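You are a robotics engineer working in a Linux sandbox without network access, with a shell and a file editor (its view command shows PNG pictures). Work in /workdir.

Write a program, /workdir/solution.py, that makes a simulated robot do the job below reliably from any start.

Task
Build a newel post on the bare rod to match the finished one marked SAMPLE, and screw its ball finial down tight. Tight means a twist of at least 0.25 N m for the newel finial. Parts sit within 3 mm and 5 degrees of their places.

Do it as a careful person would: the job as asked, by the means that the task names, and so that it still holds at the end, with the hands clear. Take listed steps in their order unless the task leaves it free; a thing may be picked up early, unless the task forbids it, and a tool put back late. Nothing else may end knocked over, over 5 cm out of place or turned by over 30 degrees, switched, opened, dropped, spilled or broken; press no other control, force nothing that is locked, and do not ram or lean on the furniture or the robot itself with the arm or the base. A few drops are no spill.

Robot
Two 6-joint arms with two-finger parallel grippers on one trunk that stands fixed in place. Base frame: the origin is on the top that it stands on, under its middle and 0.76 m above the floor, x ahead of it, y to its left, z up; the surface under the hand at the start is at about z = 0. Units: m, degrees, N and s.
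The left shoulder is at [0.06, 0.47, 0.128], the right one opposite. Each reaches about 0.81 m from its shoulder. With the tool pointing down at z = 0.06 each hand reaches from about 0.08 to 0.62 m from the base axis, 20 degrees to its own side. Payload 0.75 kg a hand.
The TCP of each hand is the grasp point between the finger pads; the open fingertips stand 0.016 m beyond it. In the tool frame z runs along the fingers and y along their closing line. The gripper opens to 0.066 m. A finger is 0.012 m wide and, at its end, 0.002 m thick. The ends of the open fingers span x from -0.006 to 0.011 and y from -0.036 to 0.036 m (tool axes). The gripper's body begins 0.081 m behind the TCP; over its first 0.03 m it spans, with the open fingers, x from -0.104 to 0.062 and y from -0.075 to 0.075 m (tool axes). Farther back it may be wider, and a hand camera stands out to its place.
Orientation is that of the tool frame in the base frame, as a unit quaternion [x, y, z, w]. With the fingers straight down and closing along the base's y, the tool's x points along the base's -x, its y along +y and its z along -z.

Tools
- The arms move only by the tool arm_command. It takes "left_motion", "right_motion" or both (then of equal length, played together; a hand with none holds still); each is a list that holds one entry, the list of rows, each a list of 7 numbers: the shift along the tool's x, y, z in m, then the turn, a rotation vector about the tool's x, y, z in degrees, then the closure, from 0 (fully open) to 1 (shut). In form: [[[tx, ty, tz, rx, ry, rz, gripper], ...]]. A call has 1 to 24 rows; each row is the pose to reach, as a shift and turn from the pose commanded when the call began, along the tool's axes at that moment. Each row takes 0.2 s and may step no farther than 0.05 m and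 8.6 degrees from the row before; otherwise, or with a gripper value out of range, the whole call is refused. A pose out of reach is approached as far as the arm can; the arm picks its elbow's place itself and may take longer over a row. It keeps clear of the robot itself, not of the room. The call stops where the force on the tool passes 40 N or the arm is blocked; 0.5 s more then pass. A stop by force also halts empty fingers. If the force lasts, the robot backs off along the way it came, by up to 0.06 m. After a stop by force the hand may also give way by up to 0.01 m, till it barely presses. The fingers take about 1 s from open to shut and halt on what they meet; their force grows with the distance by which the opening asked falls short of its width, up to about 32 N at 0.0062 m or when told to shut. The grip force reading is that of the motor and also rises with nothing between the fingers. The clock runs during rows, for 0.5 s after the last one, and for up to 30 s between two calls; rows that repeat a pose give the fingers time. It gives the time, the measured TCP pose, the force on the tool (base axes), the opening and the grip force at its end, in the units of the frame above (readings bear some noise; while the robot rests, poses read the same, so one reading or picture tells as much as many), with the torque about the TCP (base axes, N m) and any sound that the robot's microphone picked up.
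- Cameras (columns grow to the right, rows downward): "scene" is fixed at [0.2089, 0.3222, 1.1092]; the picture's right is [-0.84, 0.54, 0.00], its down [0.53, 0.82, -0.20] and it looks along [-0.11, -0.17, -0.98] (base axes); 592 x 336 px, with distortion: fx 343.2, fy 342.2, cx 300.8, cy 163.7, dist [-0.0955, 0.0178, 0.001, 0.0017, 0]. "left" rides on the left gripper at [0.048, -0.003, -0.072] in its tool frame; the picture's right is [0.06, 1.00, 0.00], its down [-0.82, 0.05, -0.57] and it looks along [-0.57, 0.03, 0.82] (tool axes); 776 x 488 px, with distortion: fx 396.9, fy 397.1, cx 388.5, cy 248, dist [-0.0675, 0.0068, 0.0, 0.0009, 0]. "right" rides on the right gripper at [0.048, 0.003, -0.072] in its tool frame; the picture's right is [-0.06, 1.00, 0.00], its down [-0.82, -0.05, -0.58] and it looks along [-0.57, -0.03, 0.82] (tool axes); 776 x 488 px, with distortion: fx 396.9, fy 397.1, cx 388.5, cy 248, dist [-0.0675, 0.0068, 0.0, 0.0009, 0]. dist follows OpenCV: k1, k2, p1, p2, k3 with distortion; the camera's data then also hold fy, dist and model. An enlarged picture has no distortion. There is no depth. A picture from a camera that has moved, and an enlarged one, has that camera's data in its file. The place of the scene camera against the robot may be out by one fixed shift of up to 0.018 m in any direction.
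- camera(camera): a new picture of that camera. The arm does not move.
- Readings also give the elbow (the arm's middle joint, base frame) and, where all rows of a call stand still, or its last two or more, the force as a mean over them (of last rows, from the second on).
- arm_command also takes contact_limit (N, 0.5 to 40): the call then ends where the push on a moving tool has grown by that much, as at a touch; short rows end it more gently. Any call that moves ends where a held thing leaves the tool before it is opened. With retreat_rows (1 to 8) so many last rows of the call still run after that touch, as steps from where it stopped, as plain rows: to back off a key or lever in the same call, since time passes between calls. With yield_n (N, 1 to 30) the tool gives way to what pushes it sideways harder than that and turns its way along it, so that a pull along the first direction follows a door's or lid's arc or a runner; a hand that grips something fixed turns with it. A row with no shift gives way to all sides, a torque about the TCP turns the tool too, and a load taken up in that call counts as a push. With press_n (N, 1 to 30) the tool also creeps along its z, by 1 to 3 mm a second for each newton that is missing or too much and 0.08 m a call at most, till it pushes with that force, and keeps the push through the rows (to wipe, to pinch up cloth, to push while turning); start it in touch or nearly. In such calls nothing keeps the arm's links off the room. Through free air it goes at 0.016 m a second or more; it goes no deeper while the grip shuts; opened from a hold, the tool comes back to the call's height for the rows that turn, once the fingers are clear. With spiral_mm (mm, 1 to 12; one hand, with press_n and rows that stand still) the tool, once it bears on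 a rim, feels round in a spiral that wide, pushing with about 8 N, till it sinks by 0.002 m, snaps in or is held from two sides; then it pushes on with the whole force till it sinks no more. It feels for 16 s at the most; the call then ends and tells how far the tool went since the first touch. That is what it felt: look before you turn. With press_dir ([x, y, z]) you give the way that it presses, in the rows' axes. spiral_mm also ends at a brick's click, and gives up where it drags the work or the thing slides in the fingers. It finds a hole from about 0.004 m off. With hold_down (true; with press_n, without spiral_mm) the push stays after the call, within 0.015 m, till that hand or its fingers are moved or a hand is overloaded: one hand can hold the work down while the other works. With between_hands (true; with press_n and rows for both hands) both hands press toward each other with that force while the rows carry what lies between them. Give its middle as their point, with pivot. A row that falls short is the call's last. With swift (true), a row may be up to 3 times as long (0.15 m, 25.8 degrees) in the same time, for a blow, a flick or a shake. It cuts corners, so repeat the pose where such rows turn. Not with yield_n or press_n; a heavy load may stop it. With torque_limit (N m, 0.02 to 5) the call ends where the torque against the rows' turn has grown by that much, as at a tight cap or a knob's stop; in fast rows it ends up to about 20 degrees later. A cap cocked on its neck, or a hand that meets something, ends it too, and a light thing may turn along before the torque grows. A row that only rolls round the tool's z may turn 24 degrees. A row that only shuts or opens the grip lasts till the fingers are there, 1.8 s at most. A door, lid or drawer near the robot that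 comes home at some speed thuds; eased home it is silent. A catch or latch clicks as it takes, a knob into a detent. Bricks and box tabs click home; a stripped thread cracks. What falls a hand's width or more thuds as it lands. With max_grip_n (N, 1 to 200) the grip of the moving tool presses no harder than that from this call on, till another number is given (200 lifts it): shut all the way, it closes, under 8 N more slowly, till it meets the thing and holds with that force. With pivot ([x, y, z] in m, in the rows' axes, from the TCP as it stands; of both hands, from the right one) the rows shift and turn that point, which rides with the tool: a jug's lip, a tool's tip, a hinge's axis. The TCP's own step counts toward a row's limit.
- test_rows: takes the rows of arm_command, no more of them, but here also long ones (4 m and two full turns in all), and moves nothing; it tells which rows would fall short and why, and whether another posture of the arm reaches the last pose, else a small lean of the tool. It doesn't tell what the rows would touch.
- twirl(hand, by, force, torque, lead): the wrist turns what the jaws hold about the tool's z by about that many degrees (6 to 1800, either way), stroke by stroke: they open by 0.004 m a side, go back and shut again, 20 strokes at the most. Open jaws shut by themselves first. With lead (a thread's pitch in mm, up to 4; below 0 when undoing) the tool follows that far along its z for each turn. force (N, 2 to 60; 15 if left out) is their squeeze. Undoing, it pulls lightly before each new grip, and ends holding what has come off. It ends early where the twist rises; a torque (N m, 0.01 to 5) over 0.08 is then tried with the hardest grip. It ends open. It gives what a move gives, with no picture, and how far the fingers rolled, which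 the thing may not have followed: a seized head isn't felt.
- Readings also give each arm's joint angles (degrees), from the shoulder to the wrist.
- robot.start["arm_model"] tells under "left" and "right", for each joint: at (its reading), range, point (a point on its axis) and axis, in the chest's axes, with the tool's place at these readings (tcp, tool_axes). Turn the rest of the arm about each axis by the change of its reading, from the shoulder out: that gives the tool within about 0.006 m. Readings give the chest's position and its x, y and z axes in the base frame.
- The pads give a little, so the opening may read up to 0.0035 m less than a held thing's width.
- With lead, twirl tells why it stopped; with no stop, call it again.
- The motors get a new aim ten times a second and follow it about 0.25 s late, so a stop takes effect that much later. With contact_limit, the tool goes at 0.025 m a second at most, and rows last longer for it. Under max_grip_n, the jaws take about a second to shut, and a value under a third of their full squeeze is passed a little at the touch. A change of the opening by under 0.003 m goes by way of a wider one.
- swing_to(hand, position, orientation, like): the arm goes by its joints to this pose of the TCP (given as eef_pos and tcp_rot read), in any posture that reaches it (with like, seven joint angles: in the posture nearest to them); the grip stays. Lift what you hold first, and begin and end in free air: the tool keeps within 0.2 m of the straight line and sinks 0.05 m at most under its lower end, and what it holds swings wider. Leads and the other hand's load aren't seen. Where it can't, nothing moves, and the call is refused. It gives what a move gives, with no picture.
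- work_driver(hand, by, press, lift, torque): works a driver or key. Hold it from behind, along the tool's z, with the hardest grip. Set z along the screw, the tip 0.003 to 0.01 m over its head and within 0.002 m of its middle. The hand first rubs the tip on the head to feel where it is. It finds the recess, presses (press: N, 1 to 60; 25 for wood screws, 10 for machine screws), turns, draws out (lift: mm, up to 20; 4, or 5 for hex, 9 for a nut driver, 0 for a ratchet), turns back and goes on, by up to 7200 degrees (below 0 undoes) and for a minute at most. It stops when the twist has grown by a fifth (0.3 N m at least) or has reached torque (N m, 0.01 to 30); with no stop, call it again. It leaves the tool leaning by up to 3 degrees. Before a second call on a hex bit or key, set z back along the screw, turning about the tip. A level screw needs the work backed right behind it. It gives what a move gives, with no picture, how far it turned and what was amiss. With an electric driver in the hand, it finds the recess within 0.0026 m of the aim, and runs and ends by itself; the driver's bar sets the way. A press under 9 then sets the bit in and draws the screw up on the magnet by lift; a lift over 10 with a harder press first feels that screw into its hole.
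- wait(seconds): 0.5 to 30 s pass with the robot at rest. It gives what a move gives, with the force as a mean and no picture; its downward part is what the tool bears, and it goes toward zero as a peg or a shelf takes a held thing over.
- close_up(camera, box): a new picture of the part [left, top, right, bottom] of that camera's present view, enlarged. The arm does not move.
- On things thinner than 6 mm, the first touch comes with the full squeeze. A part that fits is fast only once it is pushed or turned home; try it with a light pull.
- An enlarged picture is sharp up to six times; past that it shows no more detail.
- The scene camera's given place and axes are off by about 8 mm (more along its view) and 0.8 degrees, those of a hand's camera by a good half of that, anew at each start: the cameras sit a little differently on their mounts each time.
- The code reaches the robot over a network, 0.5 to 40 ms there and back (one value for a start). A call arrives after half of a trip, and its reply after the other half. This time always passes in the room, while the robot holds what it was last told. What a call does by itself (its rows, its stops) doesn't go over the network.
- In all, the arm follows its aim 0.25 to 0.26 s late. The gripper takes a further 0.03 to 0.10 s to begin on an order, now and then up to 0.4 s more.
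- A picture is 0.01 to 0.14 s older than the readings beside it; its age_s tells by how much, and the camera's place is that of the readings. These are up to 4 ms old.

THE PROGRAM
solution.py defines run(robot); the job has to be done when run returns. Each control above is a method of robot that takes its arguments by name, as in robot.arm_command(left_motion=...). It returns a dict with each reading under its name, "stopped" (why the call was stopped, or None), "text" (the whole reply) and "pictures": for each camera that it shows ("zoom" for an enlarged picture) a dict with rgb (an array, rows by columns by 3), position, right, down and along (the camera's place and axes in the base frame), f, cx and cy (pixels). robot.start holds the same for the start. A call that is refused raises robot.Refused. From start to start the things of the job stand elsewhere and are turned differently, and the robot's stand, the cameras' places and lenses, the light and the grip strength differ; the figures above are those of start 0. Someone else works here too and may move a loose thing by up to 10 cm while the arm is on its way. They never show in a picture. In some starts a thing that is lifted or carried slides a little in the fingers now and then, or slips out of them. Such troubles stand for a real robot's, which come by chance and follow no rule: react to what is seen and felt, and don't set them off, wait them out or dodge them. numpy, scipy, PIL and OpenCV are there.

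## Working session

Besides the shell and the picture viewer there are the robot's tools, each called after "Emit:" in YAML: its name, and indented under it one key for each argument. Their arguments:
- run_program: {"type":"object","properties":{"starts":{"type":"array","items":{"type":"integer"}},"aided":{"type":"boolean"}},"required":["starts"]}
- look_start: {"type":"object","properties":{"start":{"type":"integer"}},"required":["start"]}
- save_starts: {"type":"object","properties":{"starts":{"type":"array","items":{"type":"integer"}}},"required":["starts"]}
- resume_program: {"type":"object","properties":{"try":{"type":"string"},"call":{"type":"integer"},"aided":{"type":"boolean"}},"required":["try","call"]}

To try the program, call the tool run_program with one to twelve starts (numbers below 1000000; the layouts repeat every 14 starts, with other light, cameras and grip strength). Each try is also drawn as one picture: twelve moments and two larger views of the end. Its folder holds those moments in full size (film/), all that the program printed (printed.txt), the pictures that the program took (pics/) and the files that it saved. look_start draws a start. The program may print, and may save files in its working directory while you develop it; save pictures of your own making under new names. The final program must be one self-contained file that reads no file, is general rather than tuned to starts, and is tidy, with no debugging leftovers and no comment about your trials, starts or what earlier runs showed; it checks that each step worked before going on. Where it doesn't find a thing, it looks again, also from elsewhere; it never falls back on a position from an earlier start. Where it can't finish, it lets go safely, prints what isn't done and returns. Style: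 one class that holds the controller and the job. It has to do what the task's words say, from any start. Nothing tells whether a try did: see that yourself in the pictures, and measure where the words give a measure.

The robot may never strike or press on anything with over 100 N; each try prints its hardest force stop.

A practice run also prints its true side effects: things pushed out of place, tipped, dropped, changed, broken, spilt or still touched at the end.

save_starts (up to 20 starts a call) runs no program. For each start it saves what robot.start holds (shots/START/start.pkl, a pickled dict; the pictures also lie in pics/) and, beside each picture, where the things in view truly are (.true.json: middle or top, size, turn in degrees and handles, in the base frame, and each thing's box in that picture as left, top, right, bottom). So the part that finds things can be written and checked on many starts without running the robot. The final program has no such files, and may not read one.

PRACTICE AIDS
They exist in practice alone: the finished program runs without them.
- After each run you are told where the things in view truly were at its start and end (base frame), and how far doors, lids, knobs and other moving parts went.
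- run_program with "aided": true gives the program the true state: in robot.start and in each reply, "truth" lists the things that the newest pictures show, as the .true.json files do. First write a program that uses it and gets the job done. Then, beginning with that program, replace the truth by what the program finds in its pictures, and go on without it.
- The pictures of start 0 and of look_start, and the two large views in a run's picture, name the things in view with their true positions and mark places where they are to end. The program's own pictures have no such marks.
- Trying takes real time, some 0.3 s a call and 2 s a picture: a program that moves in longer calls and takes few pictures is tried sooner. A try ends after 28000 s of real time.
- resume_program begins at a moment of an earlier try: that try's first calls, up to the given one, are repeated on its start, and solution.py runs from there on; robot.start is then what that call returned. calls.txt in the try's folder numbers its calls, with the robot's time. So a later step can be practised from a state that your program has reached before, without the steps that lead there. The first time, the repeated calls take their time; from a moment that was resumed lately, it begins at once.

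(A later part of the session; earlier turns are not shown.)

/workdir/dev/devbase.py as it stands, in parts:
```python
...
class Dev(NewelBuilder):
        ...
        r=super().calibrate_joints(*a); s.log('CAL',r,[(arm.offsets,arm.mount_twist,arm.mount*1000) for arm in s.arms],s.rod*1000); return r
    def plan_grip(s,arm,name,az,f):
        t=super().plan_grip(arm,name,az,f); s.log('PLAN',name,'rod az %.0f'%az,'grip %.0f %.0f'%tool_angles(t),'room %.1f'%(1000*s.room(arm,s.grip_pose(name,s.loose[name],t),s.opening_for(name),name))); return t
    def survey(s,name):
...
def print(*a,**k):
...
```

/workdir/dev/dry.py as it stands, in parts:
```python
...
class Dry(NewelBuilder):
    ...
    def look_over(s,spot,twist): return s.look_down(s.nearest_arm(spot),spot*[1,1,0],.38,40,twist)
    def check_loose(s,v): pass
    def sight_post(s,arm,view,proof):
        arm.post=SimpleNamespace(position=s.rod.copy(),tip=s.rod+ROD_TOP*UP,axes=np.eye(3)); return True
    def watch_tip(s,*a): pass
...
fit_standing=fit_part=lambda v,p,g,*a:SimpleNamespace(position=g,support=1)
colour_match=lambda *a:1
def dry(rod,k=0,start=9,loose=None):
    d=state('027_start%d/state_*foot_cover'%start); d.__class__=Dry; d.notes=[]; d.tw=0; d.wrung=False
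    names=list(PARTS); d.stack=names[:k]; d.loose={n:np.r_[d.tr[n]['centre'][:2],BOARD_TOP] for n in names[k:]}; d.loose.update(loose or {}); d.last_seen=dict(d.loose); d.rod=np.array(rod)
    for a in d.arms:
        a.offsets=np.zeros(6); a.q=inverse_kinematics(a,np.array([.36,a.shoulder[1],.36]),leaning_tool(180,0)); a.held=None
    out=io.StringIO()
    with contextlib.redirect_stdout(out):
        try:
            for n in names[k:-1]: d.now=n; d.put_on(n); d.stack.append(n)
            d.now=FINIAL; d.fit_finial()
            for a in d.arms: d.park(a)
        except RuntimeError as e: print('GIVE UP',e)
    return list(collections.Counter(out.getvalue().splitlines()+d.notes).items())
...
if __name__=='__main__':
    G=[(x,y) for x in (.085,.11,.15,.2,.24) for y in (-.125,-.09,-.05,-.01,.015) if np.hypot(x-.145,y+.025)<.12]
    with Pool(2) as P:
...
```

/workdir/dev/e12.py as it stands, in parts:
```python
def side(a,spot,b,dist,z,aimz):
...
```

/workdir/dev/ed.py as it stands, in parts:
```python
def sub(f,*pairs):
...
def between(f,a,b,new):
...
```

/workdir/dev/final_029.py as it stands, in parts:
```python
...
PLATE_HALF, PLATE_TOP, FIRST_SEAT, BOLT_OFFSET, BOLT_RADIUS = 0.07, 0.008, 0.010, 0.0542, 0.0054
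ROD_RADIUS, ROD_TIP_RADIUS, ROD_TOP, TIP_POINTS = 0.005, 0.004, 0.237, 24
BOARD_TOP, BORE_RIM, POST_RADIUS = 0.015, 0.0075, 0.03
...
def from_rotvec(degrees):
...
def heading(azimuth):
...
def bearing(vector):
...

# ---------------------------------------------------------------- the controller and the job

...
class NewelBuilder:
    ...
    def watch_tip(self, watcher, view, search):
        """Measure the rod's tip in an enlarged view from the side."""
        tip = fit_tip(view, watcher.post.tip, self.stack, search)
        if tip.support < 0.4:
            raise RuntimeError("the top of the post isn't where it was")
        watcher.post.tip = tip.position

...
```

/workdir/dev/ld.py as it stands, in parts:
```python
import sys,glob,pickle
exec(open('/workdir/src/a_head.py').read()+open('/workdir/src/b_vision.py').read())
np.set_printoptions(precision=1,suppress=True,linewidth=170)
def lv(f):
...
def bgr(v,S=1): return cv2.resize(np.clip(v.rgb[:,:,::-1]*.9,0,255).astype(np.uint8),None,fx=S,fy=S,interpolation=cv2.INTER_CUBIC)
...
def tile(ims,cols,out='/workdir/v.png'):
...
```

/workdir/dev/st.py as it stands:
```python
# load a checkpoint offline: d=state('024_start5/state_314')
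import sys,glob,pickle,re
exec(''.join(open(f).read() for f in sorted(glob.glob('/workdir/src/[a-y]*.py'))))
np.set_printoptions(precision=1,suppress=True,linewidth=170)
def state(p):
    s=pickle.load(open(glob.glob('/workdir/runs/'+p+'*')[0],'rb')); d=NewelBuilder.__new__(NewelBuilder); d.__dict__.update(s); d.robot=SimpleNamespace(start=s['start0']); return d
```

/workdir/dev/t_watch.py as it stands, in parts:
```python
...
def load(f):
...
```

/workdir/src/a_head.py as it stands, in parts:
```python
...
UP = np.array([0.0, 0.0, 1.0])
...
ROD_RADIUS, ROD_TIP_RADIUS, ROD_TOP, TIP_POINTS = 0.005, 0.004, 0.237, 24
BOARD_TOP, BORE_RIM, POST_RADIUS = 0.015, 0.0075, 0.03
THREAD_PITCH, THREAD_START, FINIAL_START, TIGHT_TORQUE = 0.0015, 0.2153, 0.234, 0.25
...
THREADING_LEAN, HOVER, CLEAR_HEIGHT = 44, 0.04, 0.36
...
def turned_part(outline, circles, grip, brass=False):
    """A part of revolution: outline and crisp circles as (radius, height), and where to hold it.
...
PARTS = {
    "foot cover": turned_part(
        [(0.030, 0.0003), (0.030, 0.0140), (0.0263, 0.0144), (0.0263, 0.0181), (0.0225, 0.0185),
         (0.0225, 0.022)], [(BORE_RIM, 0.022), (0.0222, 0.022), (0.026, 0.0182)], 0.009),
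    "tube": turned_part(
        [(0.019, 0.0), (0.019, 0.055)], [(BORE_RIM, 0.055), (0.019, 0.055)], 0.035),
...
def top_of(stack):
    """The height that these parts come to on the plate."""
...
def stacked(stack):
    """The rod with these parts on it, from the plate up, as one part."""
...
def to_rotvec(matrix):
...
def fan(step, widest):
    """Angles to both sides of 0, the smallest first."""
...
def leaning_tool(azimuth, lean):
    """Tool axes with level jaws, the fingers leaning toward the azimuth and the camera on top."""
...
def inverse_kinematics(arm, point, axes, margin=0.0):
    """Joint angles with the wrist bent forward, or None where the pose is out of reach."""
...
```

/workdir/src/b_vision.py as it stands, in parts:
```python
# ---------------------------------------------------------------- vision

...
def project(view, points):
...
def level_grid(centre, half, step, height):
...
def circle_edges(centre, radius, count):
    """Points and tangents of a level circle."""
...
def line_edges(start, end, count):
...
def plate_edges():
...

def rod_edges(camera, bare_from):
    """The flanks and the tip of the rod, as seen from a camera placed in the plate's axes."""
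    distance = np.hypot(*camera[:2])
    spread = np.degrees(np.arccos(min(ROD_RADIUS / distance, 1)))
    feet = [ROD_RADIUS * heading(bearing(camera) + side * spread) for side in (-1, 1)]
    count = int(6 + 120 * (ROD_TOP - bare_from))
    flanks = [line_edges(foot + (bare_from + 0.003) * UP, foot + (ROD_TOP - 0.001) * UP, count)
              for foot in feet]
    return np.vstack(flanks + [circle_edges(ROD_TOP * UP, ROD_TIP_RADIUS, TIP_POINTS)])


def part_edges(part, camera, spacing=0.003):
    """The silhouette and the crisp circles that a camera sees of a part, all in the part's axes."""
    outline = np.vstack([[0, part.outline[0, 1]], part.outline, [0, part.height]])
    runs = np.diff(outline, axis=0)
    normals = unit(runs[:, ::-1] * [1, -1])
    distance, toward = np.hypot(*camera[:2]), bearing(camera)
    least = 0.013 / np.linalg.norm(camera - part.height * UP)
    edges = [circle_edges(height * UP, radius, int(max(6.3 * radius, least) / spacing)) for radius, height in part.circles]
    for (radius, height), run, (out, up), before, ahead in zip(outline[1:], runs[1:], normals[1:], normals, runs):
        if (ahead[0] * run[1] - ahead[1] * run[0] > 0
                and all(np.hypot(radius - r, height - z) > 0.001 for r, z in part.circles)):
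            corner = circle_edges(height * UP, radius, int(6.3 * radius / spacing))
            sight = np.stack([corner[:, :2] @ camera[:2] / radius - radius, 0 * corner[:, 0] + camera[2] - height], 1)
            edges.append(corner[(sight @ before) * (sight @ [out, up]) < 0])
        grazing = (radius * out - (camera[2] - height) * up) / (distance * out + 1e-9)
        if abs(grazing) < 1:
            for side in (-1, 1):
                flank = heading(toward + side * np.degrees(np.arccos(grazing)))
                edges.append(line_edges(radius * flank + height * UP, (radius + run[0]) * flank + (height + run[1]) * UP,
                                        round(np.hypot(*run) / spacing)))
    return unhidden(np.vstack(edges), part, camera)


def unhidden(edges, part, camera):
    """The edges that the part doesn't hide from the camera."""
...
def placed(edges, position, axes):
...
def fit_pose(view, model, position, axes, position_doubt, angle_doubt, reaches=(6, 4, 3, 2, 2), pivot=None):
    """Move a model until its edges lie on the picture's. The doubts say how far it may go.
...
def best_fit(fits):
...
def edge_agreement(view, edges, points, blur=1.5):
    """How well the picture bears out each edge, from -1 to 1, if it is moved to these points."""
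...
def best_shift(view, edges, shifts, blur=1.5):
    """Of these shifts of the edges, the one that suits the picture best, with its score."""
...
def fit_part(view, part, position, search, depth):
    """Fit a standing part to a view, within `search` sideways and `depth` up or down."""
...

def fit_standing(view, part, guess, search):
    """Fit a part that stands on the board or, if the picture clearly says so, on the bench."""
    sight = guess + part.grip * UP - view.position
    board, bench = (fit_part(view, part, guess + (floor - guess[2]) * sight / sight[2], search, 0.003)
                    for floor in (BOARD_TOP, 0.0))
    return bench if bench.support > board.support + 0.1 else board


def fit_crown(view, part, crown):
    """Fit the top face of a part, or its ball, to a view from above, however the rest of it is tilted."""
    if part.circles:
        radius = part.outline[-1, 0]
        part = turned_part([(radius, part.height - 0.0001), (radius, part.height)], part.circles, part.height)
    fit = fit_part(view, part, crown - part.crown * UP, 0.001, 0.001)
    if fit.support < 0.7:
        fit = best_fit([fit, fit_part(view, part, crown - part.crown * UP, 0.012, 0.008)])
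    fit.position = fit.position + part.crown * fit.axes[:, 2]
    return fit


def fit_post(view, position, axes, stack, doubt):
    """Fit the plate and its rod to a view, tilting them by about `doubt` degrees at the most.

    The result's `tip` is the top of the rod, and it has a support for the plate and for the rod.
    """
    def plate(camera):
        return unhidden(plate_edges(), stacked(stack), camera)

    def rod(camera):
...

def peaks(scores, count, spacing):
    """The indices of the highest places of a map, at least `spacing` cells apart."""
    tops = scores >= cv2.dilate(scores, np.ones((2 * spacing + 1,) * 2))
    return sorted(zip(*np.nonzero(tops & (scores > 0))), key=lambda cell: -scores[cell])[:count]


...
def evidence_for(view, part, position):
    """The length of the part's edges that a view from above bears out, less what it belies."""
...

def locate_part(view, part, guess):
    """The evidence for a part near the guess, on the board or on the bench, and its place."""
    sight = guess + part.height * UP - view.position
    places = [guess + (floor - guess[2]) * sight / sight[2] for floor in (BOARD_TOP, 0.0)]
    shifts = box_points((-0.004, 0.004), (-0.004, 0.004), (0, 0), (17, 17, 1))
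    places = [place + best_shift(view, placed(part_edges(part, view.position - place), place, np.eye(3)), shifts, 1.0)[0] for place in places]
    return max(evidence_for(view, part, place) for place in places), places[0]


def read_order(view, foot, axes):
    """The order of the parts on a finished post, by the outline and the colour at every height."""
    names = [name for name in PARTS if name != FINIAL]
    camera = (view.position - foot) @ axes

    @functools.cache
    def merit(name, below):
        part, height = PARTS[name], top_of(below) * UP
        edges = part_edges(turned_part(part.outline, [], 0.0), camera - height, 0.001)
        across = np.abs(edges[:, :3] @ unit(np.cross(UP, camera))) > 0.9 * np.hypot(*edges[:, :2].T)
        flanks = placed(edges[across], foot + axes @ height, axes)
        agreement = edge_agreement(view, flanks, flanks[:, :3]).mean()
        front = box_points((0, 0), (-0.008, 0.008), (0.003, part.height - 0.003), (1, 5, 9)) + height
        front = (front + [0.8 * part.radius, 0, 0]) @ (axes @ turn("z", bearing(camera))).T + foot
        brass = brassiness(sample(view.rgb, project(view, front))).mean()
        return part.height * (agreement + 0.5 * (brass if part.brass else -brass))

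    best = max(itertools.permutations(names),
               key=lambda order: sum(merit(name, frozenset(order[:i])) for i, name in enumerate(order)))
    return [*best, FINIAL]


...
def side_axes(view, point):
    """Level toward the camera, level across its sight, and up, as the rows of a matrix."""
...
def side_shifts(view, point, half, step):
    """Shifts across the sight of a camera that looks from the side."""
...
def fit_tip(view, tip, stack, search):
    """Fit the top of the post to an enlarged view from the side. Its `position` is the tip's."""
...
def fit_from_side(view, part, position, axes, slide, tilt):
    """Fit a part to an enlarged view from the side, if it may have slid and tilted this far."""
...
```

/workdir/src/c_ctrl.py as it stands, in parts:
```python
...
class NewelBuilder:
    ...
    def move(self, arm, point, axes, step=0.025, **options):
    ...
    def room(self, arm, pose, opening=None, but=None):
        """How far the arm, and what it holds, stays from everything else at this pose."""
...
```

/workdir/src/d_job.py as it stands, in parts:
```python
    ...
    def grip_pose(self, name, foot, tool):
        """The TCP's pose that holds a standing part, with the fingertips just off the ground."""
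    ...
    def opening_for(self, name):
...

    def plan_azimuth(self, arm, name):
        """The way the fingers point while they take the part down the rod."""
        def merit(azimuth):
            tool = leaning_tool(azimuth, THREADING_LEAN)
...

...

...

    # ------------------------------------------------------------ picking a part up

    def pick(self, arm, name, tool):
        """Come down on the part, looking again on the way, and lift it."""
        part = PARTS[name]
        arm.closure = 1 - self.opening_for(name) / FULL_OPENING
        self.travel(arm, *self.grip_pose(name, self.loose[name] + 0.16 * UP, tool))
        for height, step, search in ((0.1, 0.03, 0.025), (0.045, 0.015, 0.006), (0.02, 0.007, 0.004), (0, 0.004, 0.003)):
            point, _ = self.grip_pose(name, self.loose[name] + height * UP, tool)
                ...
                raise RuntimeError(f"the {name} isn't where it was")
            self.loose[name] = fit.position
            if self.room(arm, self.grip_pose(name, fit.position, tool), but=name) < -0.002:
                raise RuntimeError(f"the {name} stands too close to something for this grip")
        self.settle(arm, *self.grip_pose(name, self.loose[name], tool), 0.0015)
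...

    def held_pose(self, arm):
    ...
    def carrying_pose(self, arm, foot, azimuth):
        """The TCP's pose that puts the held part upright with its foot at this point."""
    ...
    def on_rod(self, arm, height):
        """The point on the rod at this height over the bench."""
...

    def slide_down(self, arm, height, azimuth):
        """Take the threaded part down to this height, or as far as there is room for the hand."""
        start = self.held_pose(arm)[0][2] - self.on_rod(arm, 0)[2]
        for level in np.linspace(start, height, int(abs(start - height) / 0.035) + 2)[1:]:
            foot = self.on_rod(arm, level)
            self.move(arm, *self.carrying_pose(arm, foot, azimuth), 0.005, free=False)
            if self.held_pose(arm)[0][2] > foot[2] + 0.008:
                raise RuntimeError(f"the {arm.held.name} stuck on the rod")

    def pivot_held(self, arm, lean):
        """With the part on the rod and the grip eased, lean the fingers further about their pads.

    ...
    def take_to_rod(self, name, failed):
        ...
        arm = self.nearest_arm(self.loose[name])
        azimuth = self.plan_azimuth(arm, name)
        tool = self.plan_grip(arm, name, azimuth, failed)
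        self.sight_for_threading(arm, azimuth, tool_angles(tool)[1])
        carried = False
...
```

```bash
cd /workdir && cat dev/ed.py dev/t_post.py; cat > dev/t_tip.py <<'E'
# fit_tip on saved views: true guess, and a guess 30 mm off (the rod is then outside the search)
exec(open('/workdir/dev/ld.py').read())
from multiprocessing import Pool
def one(f):
    n=f.split('args_')[1][:3]; d=f.rsplit('/',1)[0]
    v=lv(glob.glob(d+'/view_%s*'%n)[0]); tip,stack,search=pickle.load(open(f,'rb'))
    a=fit_tip(v,tip,stack,search); across=side_axes(v,tip)[1]
    b=fit_tip(v,a.position+across*.008-.004*UP,stack,.012)
    c=[fit_tip(v,a.position+across*s,stack,search) for s in (-.03,.03)]
    return d[14:]+' '+f.split('args_')[1][:-12],len(stack),(a.position-tip)*1000,a.support,np.linalg.norm(b.position-a.position)*1000,max(x.support for x in c)
if __name__=='__main__':
    F=sorted(glob.glob('/workdir/runs/030*/args_*fit_tip.pkl')+glob.glob('/workdir/runs/028_start[12]?/args_*fit_tip.pkl'))
    with Pool(2) as P: R=P.map(one,F)
    pickle.dump(R,open('/tmp/tip_%s.pkl'%sys.argv[1],'wb'))
    for k in range(7):
        r=[x for x in R if x[1]==k]; s=np.array([x[3] for x in r]); w=np.array([x[5] for x in r])
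        print(k,len(r),'support min %.2f med %.2f'%(s.min(),np.median(s)),'unstable',sum(x[4]>.7 for x in r),'wrong place: med %.2f max %.2f'%(np.median(w),w.max()))
    for x in R:
        if x[4]>.7 or x[3]<.45: print(x[0],x[1],x[2],'%.2f %.1f'%x[3:5])
E
time python3 dev/t_tip.py old
```

```text
def sub(f,*pairs):
    f='/workdir/'+f; s=open(f).read()
    for a,b in zip(pairs[::2],pairs[1::2]):
        assert s.count(a)==1,(s.count(a),a)
        s=s.replace(a,b)
    open(f,'w').write(s)
def between(f,a,b,new):
    f='/workdir/'+f; s=open(f).read(); i=s.index(a); j=s.index(b,i+1) if b else len(s)
    open(f,'w').write(s[:i]+new+s[j:])
A,B,C,D='src/a_head.py','src/b_vision.py','src/c_ctrl.py','src/d_job.py'
exec(open('/workdir/dev/ld.py').read())
import os,collections
from multiprocessing import Pool
cv2.setNumThreads(1)
def one(f):
    v=lv(f.replace('args_','view_').replace('_fit_post','')); a=pickle.load(open(f,'rb')); fit=fit_post(v,*a)
    return f[14:].replace('/args','').replace('_fit_post.pkl',''),v.hand,len(a[2]),fit.position*1000,fit.tip*1000,fit.support,fit.rod_support,fit.plate_support
if __name__=='__main__':
    C=[f for p in sys.argv[2:] for f in sorted(glob.glob('/workdir/runs/%s/args_*_fit_post.pkl'%p))]
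    res=Pool(2).map(one,C); pickle.dump(res,open('/tmp/post_%s.pkl'%sys.argv[1],'wb'))
    G=collections.defaultdict(list)
    for r in res: G[('tip' if 'sight_tip' in r[0] else 'cal' if 'calibrate' in r[0] else 'over' if 'bring' in r[0] else 'side',r[2]>=5)].append(r[5:])
    for k,g in sorted(G.items()): g=np.array(g); print(k,len(g),*['%s %s'%(n,np.percentile(g[:,i]*100,[0,5,20,50]).astype(int)) for i,n in enumerate(('all','rod','plate'))])
0 45 support min 0.36 med 0.73 unstable 2 wrong place: med 0.39 max 0.69
1 39 support min 0.55 med 0.68 unstable 1 wrong place: med 0.44 max 0.53
2 40 support min 0.55 med 0.73 unstable 2 wrong place: med 0.43 max 0.53
3 40 support min 0.56 med 0.70 unstable 2 wrong place: med 0.44 max 0.53
4 40 support min 0.51 med 0.69 unstable 7 wrong place: med 0.44 max 0.53
5 41 support min 0.46 med 0.63 unstable 1 wrong place: med 0.32 max 0.41
6 80 support min 0.49 med 0.63 unstable 18 wrong place: med 0.33 max 0.44
028_start11 327_ 6 [-0.4  1.2  1.2] 0.69 1.0
028_start12 309_ 6 [-0.6  1.   1.3] 0.73 1.0
028_start14 346_ 6 [-2.1 -0.8  1.5] 0.70 0.7
028_start15 294_bring_over_rod-watch_held-watch_held 5 [0.5 0.5 1.7] 0.57 1.3
028_start15 313_ 6 [-1.3 -0.   1.3] 0.59 0.8
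028_start15 347_is_fitted-height_on_rod-height_on_rod 6 [ 0.1  1.2 -3.1] 0.56 0.9
028_start18 275_ 4 [-0.3  0.2  1.7] 0.71 1.9
028_start18 295_bring_over_rod-watch_held-watch_held 4 [-0.   0.4 -0.1] 0.67 2.6
028_start18 358_ 6 [0.2 1.5 1.3] 0.71 0.8
028_start19 157_bring_over_rod-watch_held-watch_held 2 [ 0.2  0.7 -0.1] 0.64 15.7
028_start19 204_bring_over_rod-watch_held-watch_held 3 [-0.1  0.5 -0.2] 0.61 18.6
028_start19 250_bring_over_rod-watch_held-watch_held 4 [-0.1  0.5 -0.1] 0.51 15.6
028_start19 253_thread-watch_held-watch_held 4 [-0.1  0.3  0. ] 0.60 15.5
028_start21 089_ 1 [-0.5  0.1  1.5] 0.71 1.9
028_start21 315_ 6 [0.2 1.8 1.5] 0.63 1.0
028_start21 337_ 6 [-0.4  1.   1.4] 0.61 0.9
028_start21 357_bring_over_rod-watch_held-watch_held 6 [-0.2  1.   0.1] 0.62 0.8
028_start21 371_is_fitted-height_on_rod-height_on_rod 6 [-0.5  0.6 -3.4] 0.50 0.8
028_start25 148_ 2 [ 0.9  0.3 -0.6] 0.86 0.7
028_start25 332_ 6 [-0.2  0.7  1.1] 0.55 0.9
028_start25 374_tighten-tighten-height_on_rod-height_on_rod 6 [-6.1  2.4 -9.7] 0.54 1.8
028_start25 518_tighten-tighten-height_on_rod-height_on_rod 6 [-1.1 -1.3 -0.8] 0.49 1.6
028_start26 326_bring_over_rod-watch_held-watch_held 6 [-0.7  0.9 -0.4] 0.65 1.0
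030_start101 058_ 0 [6.1 5.7 0.6] 0.36 0.5
030_start101 063_ 0 [-0.2 -0.2 -0.2] 0.40 1.9
030_start101 113_thread-watch_held-watch_held 0 [-0.1  0.2 -0. ] 0.54 17.2
030_start101 490_tighten-tighten-height_on_rod-height_on_rod 6 [-0.5 -0.7 -0.4] 0.63 0.7
030_start103 227_bring_over_rod-watch_held-watch_held 3 [-0.3  0.2 -0.2] 0.66 15.9
030_start103 269_bring_over_rod-watch_held-watch_held 4 [-0.3  0.1 -0.7] 0.61 17.9
030_start103 272_thread-watch_held-watch_held 4 [-0.   0.3  0.1] 0.69 17.8
030_start105 330_ 6 [-0.4  0.6  1.8] 0.61 0.9
030_start105 350_bring_over_rod-watch_held-watch_held 6 [-0.2  0.9 -0.4] 0.61 0.7
030_start109 230_ 4 [-0.3  0.4  1.4] 0.78 1.7
030_start109 312_ 6 [-0.3  1.3  1.6] 0.72 0.9
real	1m32.800s
user	2m39.078s
sys	0m22.418s
```

```bash
cd /workdir && python3 - <<'E'
exec(open('/workdir/dev/ed.py').read())
between(B,'def fit_tip(','def fit_from_side(','''def fit_tip(view, tip, stack, search):
    """Fit the top of the post to an enlarged view from the side. Its `position` is the tip's.

    The turns of the thread, which show against any background, help to find it.
    """
    shoulder = max(THREAD_START, top_of(stack))
    thread = [(0.0045, shoulder + 0.0001), (0.0045, ROD_TOP - 0.002), (ROD_TIP_RADIUS, ROD_TOP - 0.0018),
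              (ROD_TIP_RADIUS, ROD_TOP)]
    post = turned_part(np.vstack([stacked(stack).outline[:-1], [(ROD_RADIUS, shoulder)], thread]),
                       [(ROD_RADIUS, THREAD_START), (ROD_TIP_RADIUS, ROD_TOP)], 0.0)

    def top(camera):
        edges = part_edges(post, camera + ROD_TOP * UP, 0.001)
        return placed(edges[edges[:, 2] > ROD_TOP - 0.042], -ROD_TOP * UP, np.eye(3))

    turns = np.vstack([line_edges((0.003, -0.004, -depth), (0.003, 0.004, -depth), 5)
                       for depth in np.arange(0.003, ROD_TOP - shoulder, 0.001)])
    edges = np.vstack([top(view.position - tip), placed(turns, np.zeros(3), side_axes(view, tip).T)])
    shift, score = best_shift(view, placed(edges, tip, np.eye(3)), side_shifts(view, tip, search, 0.0003))
    fit = fit_pose(view, top, tip + shift, np.eye(3), 0.0005, 0.2, (4, 3))
    fit.support = score
    return fit


''')
E
time python3 dev/t_tip.py new | awk 'NR<=7 || $NF>1.2'
```

```text
0 45 support min 0.18 med 0.27 unstable 2 wrong place: med 0.18 max 0.26
1 39 support min 0.10 med 0.24 unstable 5 wrong place: med 0.22 max 0.26
2 40 support min 0.12 med 0.24 unstable 6 wrong place: med 0.22 max 0.27
3 40 support min 0.12 med 0.24 unstable 9 wrong place: med 0.22 max 0.25
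4 40 support min 0.11 med 0.22 unstable 8 wrong place: med 0.21 max 0.25
5 41 support min 0.16 med 0.22 unstable 5 wrong place: med 0.18 max 0.22
6 80 support min 0.23 med 0.30 unstable 17 wrong place: med 0.18 max 0.23
028_start12 108_bring_over_rod-watch_held-watch_held 1 [0.3 0.9 0.1] 0.18 20.0
028_start12 182_ 3 [-0.5  0.3  1.4] 0.28 1.8
028_start19 087_ 1 [-0.9 -0.5  1.6] 0.20 19.5
028_start19 108_bring_over_rod-watch_held-watch_held 1 [ 0.3  0.7 -0.1] 0.10 23.8
028_start19 135_ 2 [-0.8 -0.2  1.8] 0.18 17.6
028_start19 157_bring_over_rod-watch_held-watch_held 2 [ 0.2  0.7 -0.1] 0.12 15.6
028_start19 160_thread-watch_held-watch_held 2 [-0.4  0.3 -0. ] 0.20 15.7
028_start19 184_ 3 [-0.6 -0.1  1.9] 0.19 17.6
028_start19 204_bring_over_rod-watch_held-watch_held 3 [-0.   0.5 -0.2] 0.13 18.5
028_start19 207_thread-watch_held-watch_held 3 [-0.1  0.4 -0. ] 0.18 18.4
028_start19 229_ 4 [-0.8 -0.4  1.5] 0.20 17.4
028_start19 250_bring_over_rod-watch_held-watch_held 4 [-0.   0.5 -0.1] 0.11 15.6
028_start19 253_thread-watch_held-watch_held 4 [-0.   0.3  0. ] 0.15 15.4
028_start19 292_bring_over_rod-watch_held-watch_held 5 [ 0.3  0.5 -0.3] 0.19 15.1
028_start21 186_ 3 [-0.5  0.2  1.4] 0.27 1.8
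028_start25 374_tighten-tighten-height_on_rod-height_on_rod 6 [-6.1  2.4 -9.7] 0.28 1.8
028_start25 518_tighten-tighten-height_on_rod-height_on_rod 6 [-1.1 -1.3 -0.8] 0.23 1.6
028_start26 106_bring_over_rod-watch_held-watch_held 1 [-0.8 -0.1 -0.4] 0.12 20.6
028_start26 109_thread-watch_held-watch_held 1 [-0.1  0.4  0. ] 0.16 20.4
028_start26 285_bring_over_rod-watch_held-watch_held 5 [-0.1 -0.2 -0. ] 0.16 19.2
028_start26 288_thread-watch_held-watch_held 5 [ 0.2 -0.  -0. ] 0.18 19.1
030_start101 113_thread-watch_held-watch_held 0 [-0.1  0.2 -0. ] 0.18 17.2
030_start103 138_ 2 [-0.7 -0.1  1.5] 0.22 18.4
030_start103 206_ 3 [-0.7 -0.3  1.5] 0.20 17.9
030_start103 227_bring_over_rod-watch_held-watch_held 3 [-0.3  0.2 -0.2] 0.12 15.9
030_start103 230_thread-watch_held-watch_held 3 [-0.   0.5  0. ] 0.14 15.7
030_start103 249_ 4 [-0.6 -0.1  2. ] 0.21 18.8
030_start103 269_bring_over_rod-watch_held-watch_held 4 [-0.3  0.2 -0.7] 0.11 17.8
030_start103 272_thread-watch_held-watch_held 4 [-0.   0.3  0.1] 0.14 18.5
030_start103 312_bring_over_rod-watch_held-watch_held 5 [-0.   0.1  0. ] 0.19 16.2
030_start103 315_thread-watch_held-watch_held 5 [ 0.  -0.   0.1] 0.20 16.2
030_start105 246_bring_over_rod-watch_held-watch_held 4 [-0.2  0.3  1.8] 0.17 2.9
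030_start109 139_ 2 [-0.1  0.  -0.1] 0.30 1.7
real	1m50.115s
user	3m3.376s
sys	0m32.558s
```

```bash
cd /workdir && cat > /tmp/a.py <<'E'
exec(open('/workdir/dev/ld.py').read())
ims=[]
for r,n in (('028_start19',157),('028_start19',87),('028_start26',106),('030_start103',227),('030_start101',113),('028_start25',518),('028_start11',327),('030_start109',139)):
    v=lv(glob.glob('/workdir/runs/%s/view_%03d*'%(r,n))[0])
    tip,stack,search=pickle.load(open(glob.glob('/workdir/runs/%s/args_%03d*fit_tip*'%(r,n))[0],'rb'))
    im=bgr(v,1); c=project(v,tip).astype(int)
    cv2.circle(im,tuple(c.tolist()),2,(0,0,255),-1); ims.append(im[max(c[1]-170,0):c[1]+130,c[0]-150:c[0]+150])
tile(ims,4)
E
python3 /tmp/a.py
```

```text
(no output)
```

View /workdir/v.png

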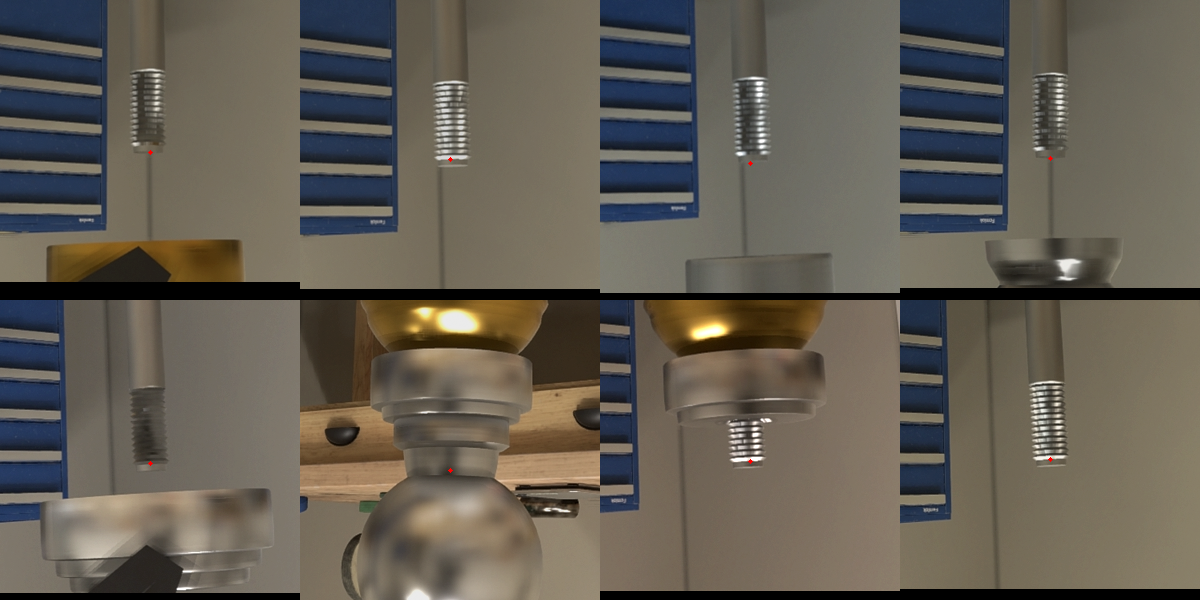

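```bash
cd /workdir && python3 - <<'E'
exec(open('/workdir/dev/ed.py').read())
between(B,'def fit_tip(','def fit_from_side(','''def fit_tip(view, tip, stack, search):
    """Fit the top of the post to an enlarged view from the side. Its `position` is the tip's."""
    shoulder = max(THREAD_START, top_of(stack))
    thread = [(0.0045, shoulder + 0.0001), (0.0045, ROD_TOP - 0.002), (ROD_TIP_RADIUS, ROD_TOP - 0.0018),
              (ROD_TIP_RADIUS, ROD_TOP)]
    post = turned_part(np.vstack([stacked(stack).outline[:-1], [(ROD_RADIUS, shoulder)], thread]),
                       [(ROD_RADIUS, THREAD_START), (ROD_TIP_RADIUS, ROD_TOP)], 0.0)

    def top(camera):
        edges = part_edges(post, camera + ROD_TOP * UP, 0.001)
        return placed(edges[edges[:, 2] > ROD_TOP - 0.042], -ROD_TOP * UP, np.eye(3))

    edges = placed(top(view.position - tip), tip, np.eye(3))
    shifts = [best_shift(view, edges, side_shifts(view, tip, half, 0.0003))[0] for half in {0.003, search}]
    return best_fit(fit_pose(view, top, tip + shift, np.eye(3), 0.0005, 0.2, (4, 3)) for shift in shifts)


''')
between(B,'def rod_edges(','def part_edges(','''def rod_edges(camera, bare_from):
    """The flanks and the tip of the rod, as seen from a camera placed in the plate's axes, and their weights.

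    The flanks count for less the more the camera looks along them.
    """
    distance = np.hypot(*camera[:2])
    spread = np.degrees(np.arccos(min(ROD_RADIUS / distance, 1)))
    feet = [ROD_RADIUS * heading(bearing(camera) + side * spread) for side in (-1, 1)]
    count = int(min(6 + 120 * (ROD_TOP - bare_from), 1 + 400 * distance))
    flanks = [line_edges(foot + (bare_from + 0.003) * UP, foot + (ROD_TOP - 0.001) * UP, count) for foot in feet]
    weights = np.r_[np.full(2 * count, 0.5 / max(count, 15)), np.full(24, 1 / 24)]
    return np.vstack(flanks + [circle_edges(ROD_TOP * UP, ROD_TIP_RADIUS, 24)]), weights


''')
between(B,'def fit_post(','def peaks(','''def rod_lean(view, plate, stack, half):
    """The small rotation of a fitted plate that puts its rod, which ends at its tip, on the picture's."""
    edges, weights = rod_edges((view.position - plate.position) @ plate.axes, top_of(stack))
    flanks = edges[edges[:, 2] < ROD_TOP - 1e-6, :2][[0, -1]]
    beyond = [line_edges([*flank, ROD_TOP + 0.005], [*flank, ROD_TOP + 0.02], 5) for flank in flanks]
    edges, weights = np.vstack([edges, *beyond]), np.r_[weights, np.full(10, -0.04)]
    shifts = level_grid([0, 0], half, 0.0005, 0).reshape(-1, 3)
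    standing = placed(edges, plate.position, plate.axes)
    points = standing[:, :3] + shifts[:, None] * edges[:, 2:3] / ROD_TOP
    shift = shifts[(edge_agreement(view, standing, points) @ weights).argmax()]
    return from_rotvec(np.degrees(np.cross(UP, shift) / ROD_TOP))


def fit_post(view, position, axes, stack, doubt):
    """Fit the plate and its rod to a view, tilting them by about `doubt` degrees at the most.

    The result's `tip` is the top of the rod, and it has a support for the plate and for the rod.
    """
    def plate_model(camera):
        return unhidden(plate_edges(), stacked(stack), camera)

    edges = placed(plate_model((view.position - position) @ axes), position, axes)
    shift, _ = best_shift(view, edges, level_grid([0, 0], 0.02, 0.001, 0).reshape(-1, 3))
    plate = best_fit(fit_pose(view, plate_model, start, axes, (0.03, 0.03, 0.007 * doubt), (doubt, doubt, 4),
                              (8, 6, 4, 3)) for start in (position, position + shift))
    axes = rod_lean(view, plate, stack, min(0.008 * doubt, 0.016)) @ plate.axes
    rod, weights = rod_edges((view.position - plate.position) @ axes, top_of(stack))
    fit = fit_pose(view, lambda camera: np.vstack([plate_model(camera), rod]), plate.position, axes,
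                   (0.01, 0.01, 0.007 * doubt), (doubt / 2, doubt / 2, 2), (4, 3, 2, 2))
    fit.rod_support = np.average(fit.confirmed[-len(rod):], weights=weights)
    fit.plate_support, fit.tip = plate.support, fit.position + ROD_TOP * fit.axes[:, 2]
    return fit


''')
sub(A,'ROD_RADIUS, ROD_TIP_RADIUS, ROD_TOP, TIP_POINTS = 0.005, 0.004, 0.237, 24','ROD_RADIUS, ROD_TIP_RADIUS, ROD_TOP = 0.005, 0.004, 0.237')
sub(D,'        if tip.support < 0.4:','        if tip.support < 0.3:')
E
cp src/b_vision.py /tmp/new_b.py
python3 dev/t_post.py new '030*' '028_start[12]?'
python3 - <<'E'
s=open('/workdir/dev/final_029.py').read()
i=s.index('# ---------------------------------------------------------------- vision'); j=s.index('# ---------------------------------------------------------------- the controller')
open('/workdir/src/b_vision.py','w').write('TIP_POINTS=24\n'+s[i:j])
E
python3 dev/t_post.py old '030*' '028_start[12]?'; cp /tmp/new_b.py src/b_vision.py
python3 - <<'E'
import pickle,numpy as np
np.set_printoptions(precision=1,suppress=True)
a,b=[pickle.load(open('/tmp/post_%s.pkl'%k,'rb')) for k in ('old','new')]
for x,y in zip(a,b):
    if y[7]>.6 and (np.linalg.norm(x[4]-y[4])>1 or ('sight_tip' in x[0] or 'calib' in x[0]) and y[6]<.6): print(x[0],x[2],y[4]-x[4],'%.2f %.2f -> %.2f %.2f'%(*x[5:7],*y[5:7]))
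E
```

```text
('cal', False) 97 all [30 82 86 97] rod [ 3 82 91 96] plate [37 78 84 97]
('over', False) 65 all [77 78 83 86] rod [40 55 68 76] plate [77 89 91 94]
('over', True) 26 all [75 77 83 88] rod [47 54 59 67] plate [93 93 95 97]
('side', False) 140 all [69 73 78 84] rod [22 46 61 71] plate [74 80 89 94]
('side', True) 82 all [72 82 85 88] rod [ 8 53 59 67] plate [75 93 94 97]
('tip', False) 74 all [40 77 86 89] rod [ 6 75 85 91] plate [43 74 86 89]
('tip', True) 30 all [78 84 92 94] rod [77 78 83 87] plate [71 87 97 98]
('cal', False) 97 all [30 81 88 97] rod [ 2 82 90 97] plate [37 78 84 97]
('over', False) 65 all [77 78 83 86] rod [40 55 67 76] plate [77 89 91 94]
('over', True) 26 all [75 76 83 89] rod [47 54 59 67] plate [93 93 95 97]
('side', False) 140 all [69 73 78 84] rod [22 46 61 72] plate [74 80 89 94]
('side', True) 82 all [72 82 85 88] rod [ 8 53 58 67] plate [75 93 94 97]
('tip', False) 74 all [41 78 85 89] rod [ 6 68 84 90] plate [43 74 86 89]
('tip', True) 30 all [78 84 91 94] rod [77 78 82 87] plate [71 87 97 98]
030_start109_046_sight_tip 0 [ 1.1 -1.   0.1] 0.89 0.61 -> 0.97 0.88
```

```bash
cd /workdir && cat > /tmp/a.py <<'E'
exec(open('/workdir/dev/st.py').read())
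d=state('030_start110/state_040'); arm=d.arms[0]
for a in d.arms:
    a.offsets=np.zeros(6); a.q=inverse_kinematics(a,np.array([.36,a.shoulder[1],.36]),leaning_tool(180,0))
d.joints=lambda a:a.q
name='foot cover'; d.loose={n:np.r_[d.tr[n]['centre'][:2],BOARD_TOP] for n in PARTS}
AZ=range(-240,20,10)
print(' '*22,''.join('%4d'%a for a in AZ))
for rod in ((.065,-.028),(.058,-.061),(.06,0),(.05,-.02),(.145,-.12),(.24,-.03)):
    d.rod=np.array([*rod,0])
    f=lambda r:'%4d'%min(r*1000,30) if r>-.5 else '   .'
    print(rod,'down'.ljust(21-len(str(rod))),''.join(f(min(d.room(arm,d.grip_pose(name,d.rod+h*UP,leaning_tool(az,44)),.066,'post') for h in np.linspace(.018,.285,5))) for az in AZ))
    for lean in (35,25,15,5):
        print(('  over %d'%lean).ljust(22),''.join(f(d.room(arm,d.grip_pose(name,d.rod+.282*UP,leaning_tool(az,lean)))) for az in AZ))
E
python3 /tmp/a.py
```

```text
                       -240-230-220-210-200-190-180-170-160-150-140-130-120-110-100 -90 -80 -70 -60 -50 -40 -30 -20 -10   0  10
(0.065, -0.028) down      .   .   .   .   .   .   .  -4 -10 -12 -15 -17 -19 -19 -20   . -30 -40 -35 -36 -26 -27 -27 -30   .   .
  over 35                 .   .   .   .   .   .   .  18  12   7   3   0  -7 -17 -23   . -28 -27 -26 -30 -26 -27 -26 -29   .   .
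  over 25                 .   .   .   .   .   .   .   .  13   8   1  -7 -16 -21 -25   . -29 -27 -26 -29 -34 -43 -44   .   .   .
  over 15                 .   .   .   .   .   .   .   .   .   1  -8 -18 -21 -27 -24   . -31 -27 -29 -32 -41 -48   .   .   .   .
  over 5                  .   .   .   .   .   .   .   .   .   .   .   .   .   .   .   .   .   .   .   .   .   .   .   .   .   .
(0.058, -0.061) down      .   .   .   .   .   .   .   .  -6  -7  -8 -10 -14 -22 -31   . -31 -28 -27 -26 -28 -25 -29   .   .   .
  over 35                 .   .   .   .   .   .   .   .   .   8  -1  -7 -20 -28 -24   . -30 -29 -27 -26 -29 -25   .   .   .   .
  over 25                 .   .   .   .   .   .   .   .   .   .  -6 -19 -24 -29 -24   . -30 -28 -43 -56 -53   .   .   .   .   .
  over 15                 .   .   .   .   .   .   .   .   .   .   .   .   .   .   .   .   .   .   .   .   .   .   .   .   .   .
  over 5                  .   .   .   .   .   .   .   .   .   .   .   .   .   .   .   .   .   .   .   .   .   .   .   .   .   .
(0.06, 0) down            .   .   .   .   .   .   5   0  -5 -11 -14 -16 -19 -19 -19   . -27 -32 -35 -40 -39 -34 -29 -27 -31   .
  over 35                 .   .   .   .   .   .  24  23  17  11   5   0  -5  -8 -12   . -28 -26 -28 -29 -28 -31 -24 -28 -27   .
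  over 25                 .   .   .   .   .   .   7   6   4   4   4   0  -4 -10 -19   . -28 -30 -26 -29 -29 -31 -25 -31 -34   .
  over 15                 .   .   .   .   .   .  -9  -9 -10  -8  -3  -1 -10 -20 -30   . -31 -28 -28 -31 -28 -34 -44 -54 -61   .
  over 5                  .   .   .   .   .   .   . -25 -22 -13  -6 -11 -19 -29 -30   . -30 -27 -28 -28 -28 -26 -23 -30   .   .
(0.05, -0.02) down        .   .   .   .   .   .   . -13 -15 -19 -21 -24 -26 -30 -30   . -39 -36 -37 -31 -27 -22 -25 -25   .   .
  over 35                 .   .   .   .   .   .   .   5   0  -6 -11 -14 -18 -24 -29   . -30 -28 -29 -27 -30 -27 -28 -29   .   .
  over 25                 .   .   .   .   .   .   .  -1  -1  -5 -11 -16 -24 -30 -25   . -30 -27 -29 -27 -29 -27 -29   .   .   .
  over 15                 .   .   .   .   .   .   .   .  -7  -6 -14 -23 -29 -25 -30   . -31 -27 -31 -37 -47 -56 -61   .   .   .
  over 5                  .   .   .   .   .   .   .   .   .   .   .   .   .   . -26   . -30   .   .   .   .   .   .   .   .   .
(0.145, -0.12) down       .   .   .   .   .   .   .   .   .   .   .   .  15  15  15  15   .  15  -3 -25 -31   .   .   .   .   .
  over 35                 .   .   .   .   .   .   .   .   .   .   .   .   .  30  30  30   .  28   0   .   .   .   .   .   .   .
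  over 25                 .   .   .   .   .   .   .   .   .   .   .   .   .   .   .   .   .   .   .   .   .   .   .   .   .   .
  over 15                 .   .   .   .   .   .   .   .   .   .   .   .   .   .   .   .   .   .   .   .   .   .   .   .   .   .
  over 5                  .   .   .   .   .   .   .   .   .   .   .   .   .   .   .   .   .   .   .   .   .   .   .   .   .   .
(0.24, -0.03) down        .   .   .   .   .   .   .   .   .   .  15  15  15  15  15  15   1   . -11  -4  15  15  14  15  15   .
  over 35                 .   .   .   .   .   .   .   .   .   .   .  30  30  30  30  30  30   .  30  30  30  30  30  30   .   .
  over 25                 .   .   .   .   .   .   .   .   .   .   .   .  30  30  30  30  30   .  30  30  30  30  30   .   .   .
  over 15                 .   .   .   .   .   .   .   .   .   .   .   .   .   .   .   .   .   .   .   .   .   .   .   .   .   .
  over 5                  .   .   .   .   .   .   .   .   .   .   .   .   .   .   .   .   .   .   .   .   .   .   .   .   .   .
```

```bash
cd /workdir && python3 - <<'E'
exec(open('/workdir/dev/ed.py').read())
between(D,'    def plan_azimuth(','    # ------------------------------------------------------------ picking a part up','''    def plan_azimuths(self, arm, name):
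        """For each lean of the grip that has room over the rod, the way the fingers then point."""
        def room_at(height, azimuth, lean):
            pose = self.grip_pose(name, self.rod + height * UP, leaning_tool(azimuth, lean))
            return self.room(arm, pose, self.opening_for(name), "post")

        favourite, arrival = bearing(self.rod - arm.shoulder) - arm.side * 55, ROD_TOP + HOVER + 0.008
        heights = np.linspace(top_of(self.stack) + 0.008, arrival, 5)
        merits = {azimuth: min(0.015, *(room_at(height, azimuth, THREADING_LEAN) for height in heights))
                  - 0.0001 * abs(azimuth - favourite) for azimuth in favourite + np.array(fan(5, 150))}
        ranked = [azimuth for azimuth in sorted(merits, key=merits.get, reverse=True)
                  if merits[azimuth] > max(merits.values()) - 0.008]
        choices = {lean: [azimuth for azimuth in ranked if room_at(arrival, azimuth, lean) > 0.008]
                   for lean in (THREADING_LEAN, 40, 35, 30, 25, 15, 5)}
        return {lean: azimuths[0] for lean, azimuths in choices.items() if azimuths}

    def plan_grip(self, arm, name, failed):
        """The tool's axes for picking a part up, and the fingers' azimuth at the rod.

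        A grip is the better the more room it has, the more it is like the one at the rod and unlike failed ones.
        """
        plans = []
        for lean, azimuth in self.plan_azimuths(arm, name).items():
            over_rod = self.grip_pose(name, self.rod + ROD_TOP * UP, leaning_tool(azimuth, lean))
            for way in range(0, 360, 5):
                point, tool = self.grip_pose(name, self.loose[name], leaning_tool(way, lean))
                room = self.room(arm, (point, tool), self.opening_for(name), name)
                if room > 0.002 and all(self.room(arm, (point + z * UP, tool), but=name) > 0.015 for z in (0.1, 0.2)):
                    effort = np.abs(inverse_kinematics(arm, point, tool) - inverse_kinematics(arm, *over_rod))[3:].max()
                    repeats = sum(np.linalg.norm(to_rotvec(tool.T @ other)) < 15 for other in failed)
                    merit = min(room, 0.014) - 0.00002 * effort + 0.00012 * lean - 0.004 * repeats
                    plans.append((merit, tool, azimuth))
        if not plans:
            del self.loose[name]
            raise RuntimeError(f"there is no room to take hold of the {name}")
        return max(plans, key=lambda plan: plan[0])[1:]

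''')
sub(D,'''        azimuth = self.plan_azimuth(arm, name)
        tool = self.plan_grip(arm, name, azimuth, failed)
''','''        tool, azimuth = self.plan_grip(arm, name, failed)
''',
'''        """Come down on the part, looking again on the way, and lift it."""
''','''        """Come down on the part, looking again on the way, and lift it.

        Only the last, close views tell by the part's size how high it stands.
        """
''',
'''            self.loose[name] = fit.position
            if self.room(arm, self.grip_pose(name, fit.position, tool), but=name) < -0.002:
''','''            floor = fit.position[2] if height < 0.03 else self.loose[name][2]
            self.loose[name] = on_floor(view, part, fit.position, floor)
            if self.room(arm, self.grip_pose(name, self.loose[name], tool), but=name) < -0.002:
''')
between(D,'    def slide_down(','    def pivot_held(','''    def slide_down(self, arm, height, azimuth):
        """Take the threaded part down to this height, making up for what the hand trails by."""
        start, trail = self.held_pose(arm)[0][2] - self.on_rod(arm, 0)[2], 0.0
        for level in np.linspace(start, height, int(abs(start - height) / 0.035) + 2)[1:]:
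            self.move(arm, *self.carrying_pose(arm, self.on_rod(arm, level - trail), azimuth), 0.005, free=False)
            trail += self.held_pose(arm)[0][2] - self.on_rod(arm, level)[2]
            if trail > 0.018:
                raise RuntimeError(f"the {arm.held.name} stuck on the rod")

''')
between(B,'def fit_standing(','def fit_crown(','''def on_floor(view, part, position, floor):
    """Where a part would stand on a floor of this height, with its crown at the same place in the picture."""
    sight = position + part.crown * UP - view.position
    return position + (floor - position[2]) * sight / sight[2]


def fit_standing(view, part, guess, search):
    """Fit a part that stands on the board or, if the picture clearly says so, on the bench."""
    board, bench = (fit_part(view, part, on_floor(view, part, guess, floor), search, 0.003) for floor in (BOARD_TOP, 0))
    return bench if bench.support > board.support + 0.1 else board


''')
between(B,'def locate_part(','def read_order(','''def locate_part(view, part, guess):
    """The evidence for a part near the guess, on the board or on the bench, and its place on the board."""
    def matched(place):
        edges = placed(part_edges(part, view.position - place), place, np.eye(3))
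        return place + best_shift(view, edges, level_grid([0, 0], 0.004, 0.0005, 0).reshape(-1, 3), 1.0)[0]

    places = [matched(on_floor(view, part, guess, floor)) for floor in (BOARD_TOP, 0)]
    return max(evidence_for(view, part, place) for place in places), places[0]


''')
s=open('/workdir/dev/devbase.py').read()
s=s.replace("""    def plan_grip(s,arm,name,az,f):
        t=super().plan_grip(arm,name,az,f);""","""    def plan_grip(s,arm,name,f):
        t,az=super().plan_grip(arm,name,f);""").replace("s.opening_for(name),name))); return t","s.opening_for(name),name))); return t,az")
open('/workdir/dev/devbase.py','w').write(s)
s=open('/workdir/dev/dry.py').read()
s=s.replace("colour_match=lambda *a:1\n","colour_match=lambda *a:1\non_floor=lambda v,p,g,f:g\n").replace("    def check_loose(s,v): pass","    def check_loose(s,v):\n        for n,p in s.true.items():\n            if n not in s.stack: s.loose.setdefault(n,p)").replace("d.last_seen=dict(d.loose);","d.last_seen=dict(d.loose); d.true=dict(d.loose);")
s=s.replace("G=[(x,y) for x in (.085,.11,.15,.2,.24) for y in (-.125,-.09,-.05,-.01,.015) if np.hypot(x-.145,y+.025)<.12]","G=[(x,y) for x in (.048,.058,.07,.085,.11,.15,.2,.24) for y in (-.125,-.09,-.06,-.03,0,.02) if np.hypot(x-.145,y+.025)<.112]")
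open('/workdir/dev/dry.py','w').write(s)
E
cat dev/t_mc.py; time python3 dev/dry.py | cut -c1-330
```

```text
exec(open('/workdir/dev/st.py').read())
from multiprocessing import Pool
import collections
def one(seed):
    rng=np.random.default_rng(seed)
    d=state('027_start%d/state_*foot_cover'%rng.choice([1,9,10,20,2,11,12,13])); T=d.tr
    names=list(PARTS); k=rng.integers(7); d.stack=names[:k]; name=names[k]
    base={n:np.r_[T[n]['centre'][:2],BOARD_TOP] for n in names}; c=np.mean(list(base.values()),0)
    d.loose={n:base[n] for n in names[k:]}; d.rod=np.r_[T['foot plate']['centre'][:2],0]
    m=name if rng.random()<.5 else rng.choice(names[k:]+['plate','plate'])
    for _ in range(100):
        s=heading(rng.uniform(0,360))*rng.uniform(.02,.1)
        if m=='plate':
            p=d.rod+s
            if np.hypot(*p[:2])>.09 and p[1]+.07<c[1]-.115: d.rod=p; break
        else:
            p=base[m]+s
            if abs(p[0]-c[0])<.1 and abs(p[1]-c[1])<.1 and all(level_distance(p,q)>PARTS[m].radius+PARTS[n].radius+.003 for n,q in d.loose.items() if n!=m): d.loose[m]=p; break
    arm=d.arms[0]; arm.closure=0
    az=d.plan_azimuth(arm,name)
    r=min(d.room(arm,d.grip_pose(name,d.rod+h*UP,leaning_tool(az,44)),d.opening_for(name),'post') for h in np.linspace(top_of(d.stack)+.008,ROD_TOP+.03,5))
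    try:
        t=d.plan_grip(arm,name,az,[]); return name,m,round(tool_angles(t)[1]),1000*d.room(arm,d.grip_pose(name,d.loose[name],t),d.opening_for(name),name),r*1000,d.rod*1000,d.loose.get(m)
    except RuntimeError as e: return name,m,None,-99,r*1000,d.rod*1000,d.loose.get(m)
with Pool(2) as P: R=P.map(one,range(400))
print(collections.Counter(r[2] for r in R))
for r in R:
    if r[3]<7 or r[4]<6: print(r[:3],'%.0f rod %.0f'%r[3:5],r[5],r[6] is not None and r[6]*1000)multiprocessing.pool.RemoteTraceback: 
"""
Traceback (most recent call last):
  File "/workdir/dev/dry.py", line 57, in one
    def one(p): return p,dry([*p,0])
                         ~~~^^^^^^^^
  File "/workdir/dev/dry.py", line 52, in dry
    for n in names[k:-1]: d.now=n; d.put_on(n); d.stack.append(n)
                                   ~~~~~~~~^^^
  File "<string>", line 1562, in put_on
  File "<string>", line 1537, in take_to_rod
  File "<string>", line 1249, in survey
  File "<string>", line 1241, in unsure
KeyError: 'urn'
"""

The above exception was the direct cause of the following exception:

Traceback (most recent call last):
  File "/workdir/dev/dry.py", line 61, in <module>
    for p,r in P.imap(one,G): print(p,r,flush=True)
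               ~~~~~~^^^^^^^
KeyError: 'urn'

real	0m4.032s
user	0m7.678s
sys	0m0.088s
```

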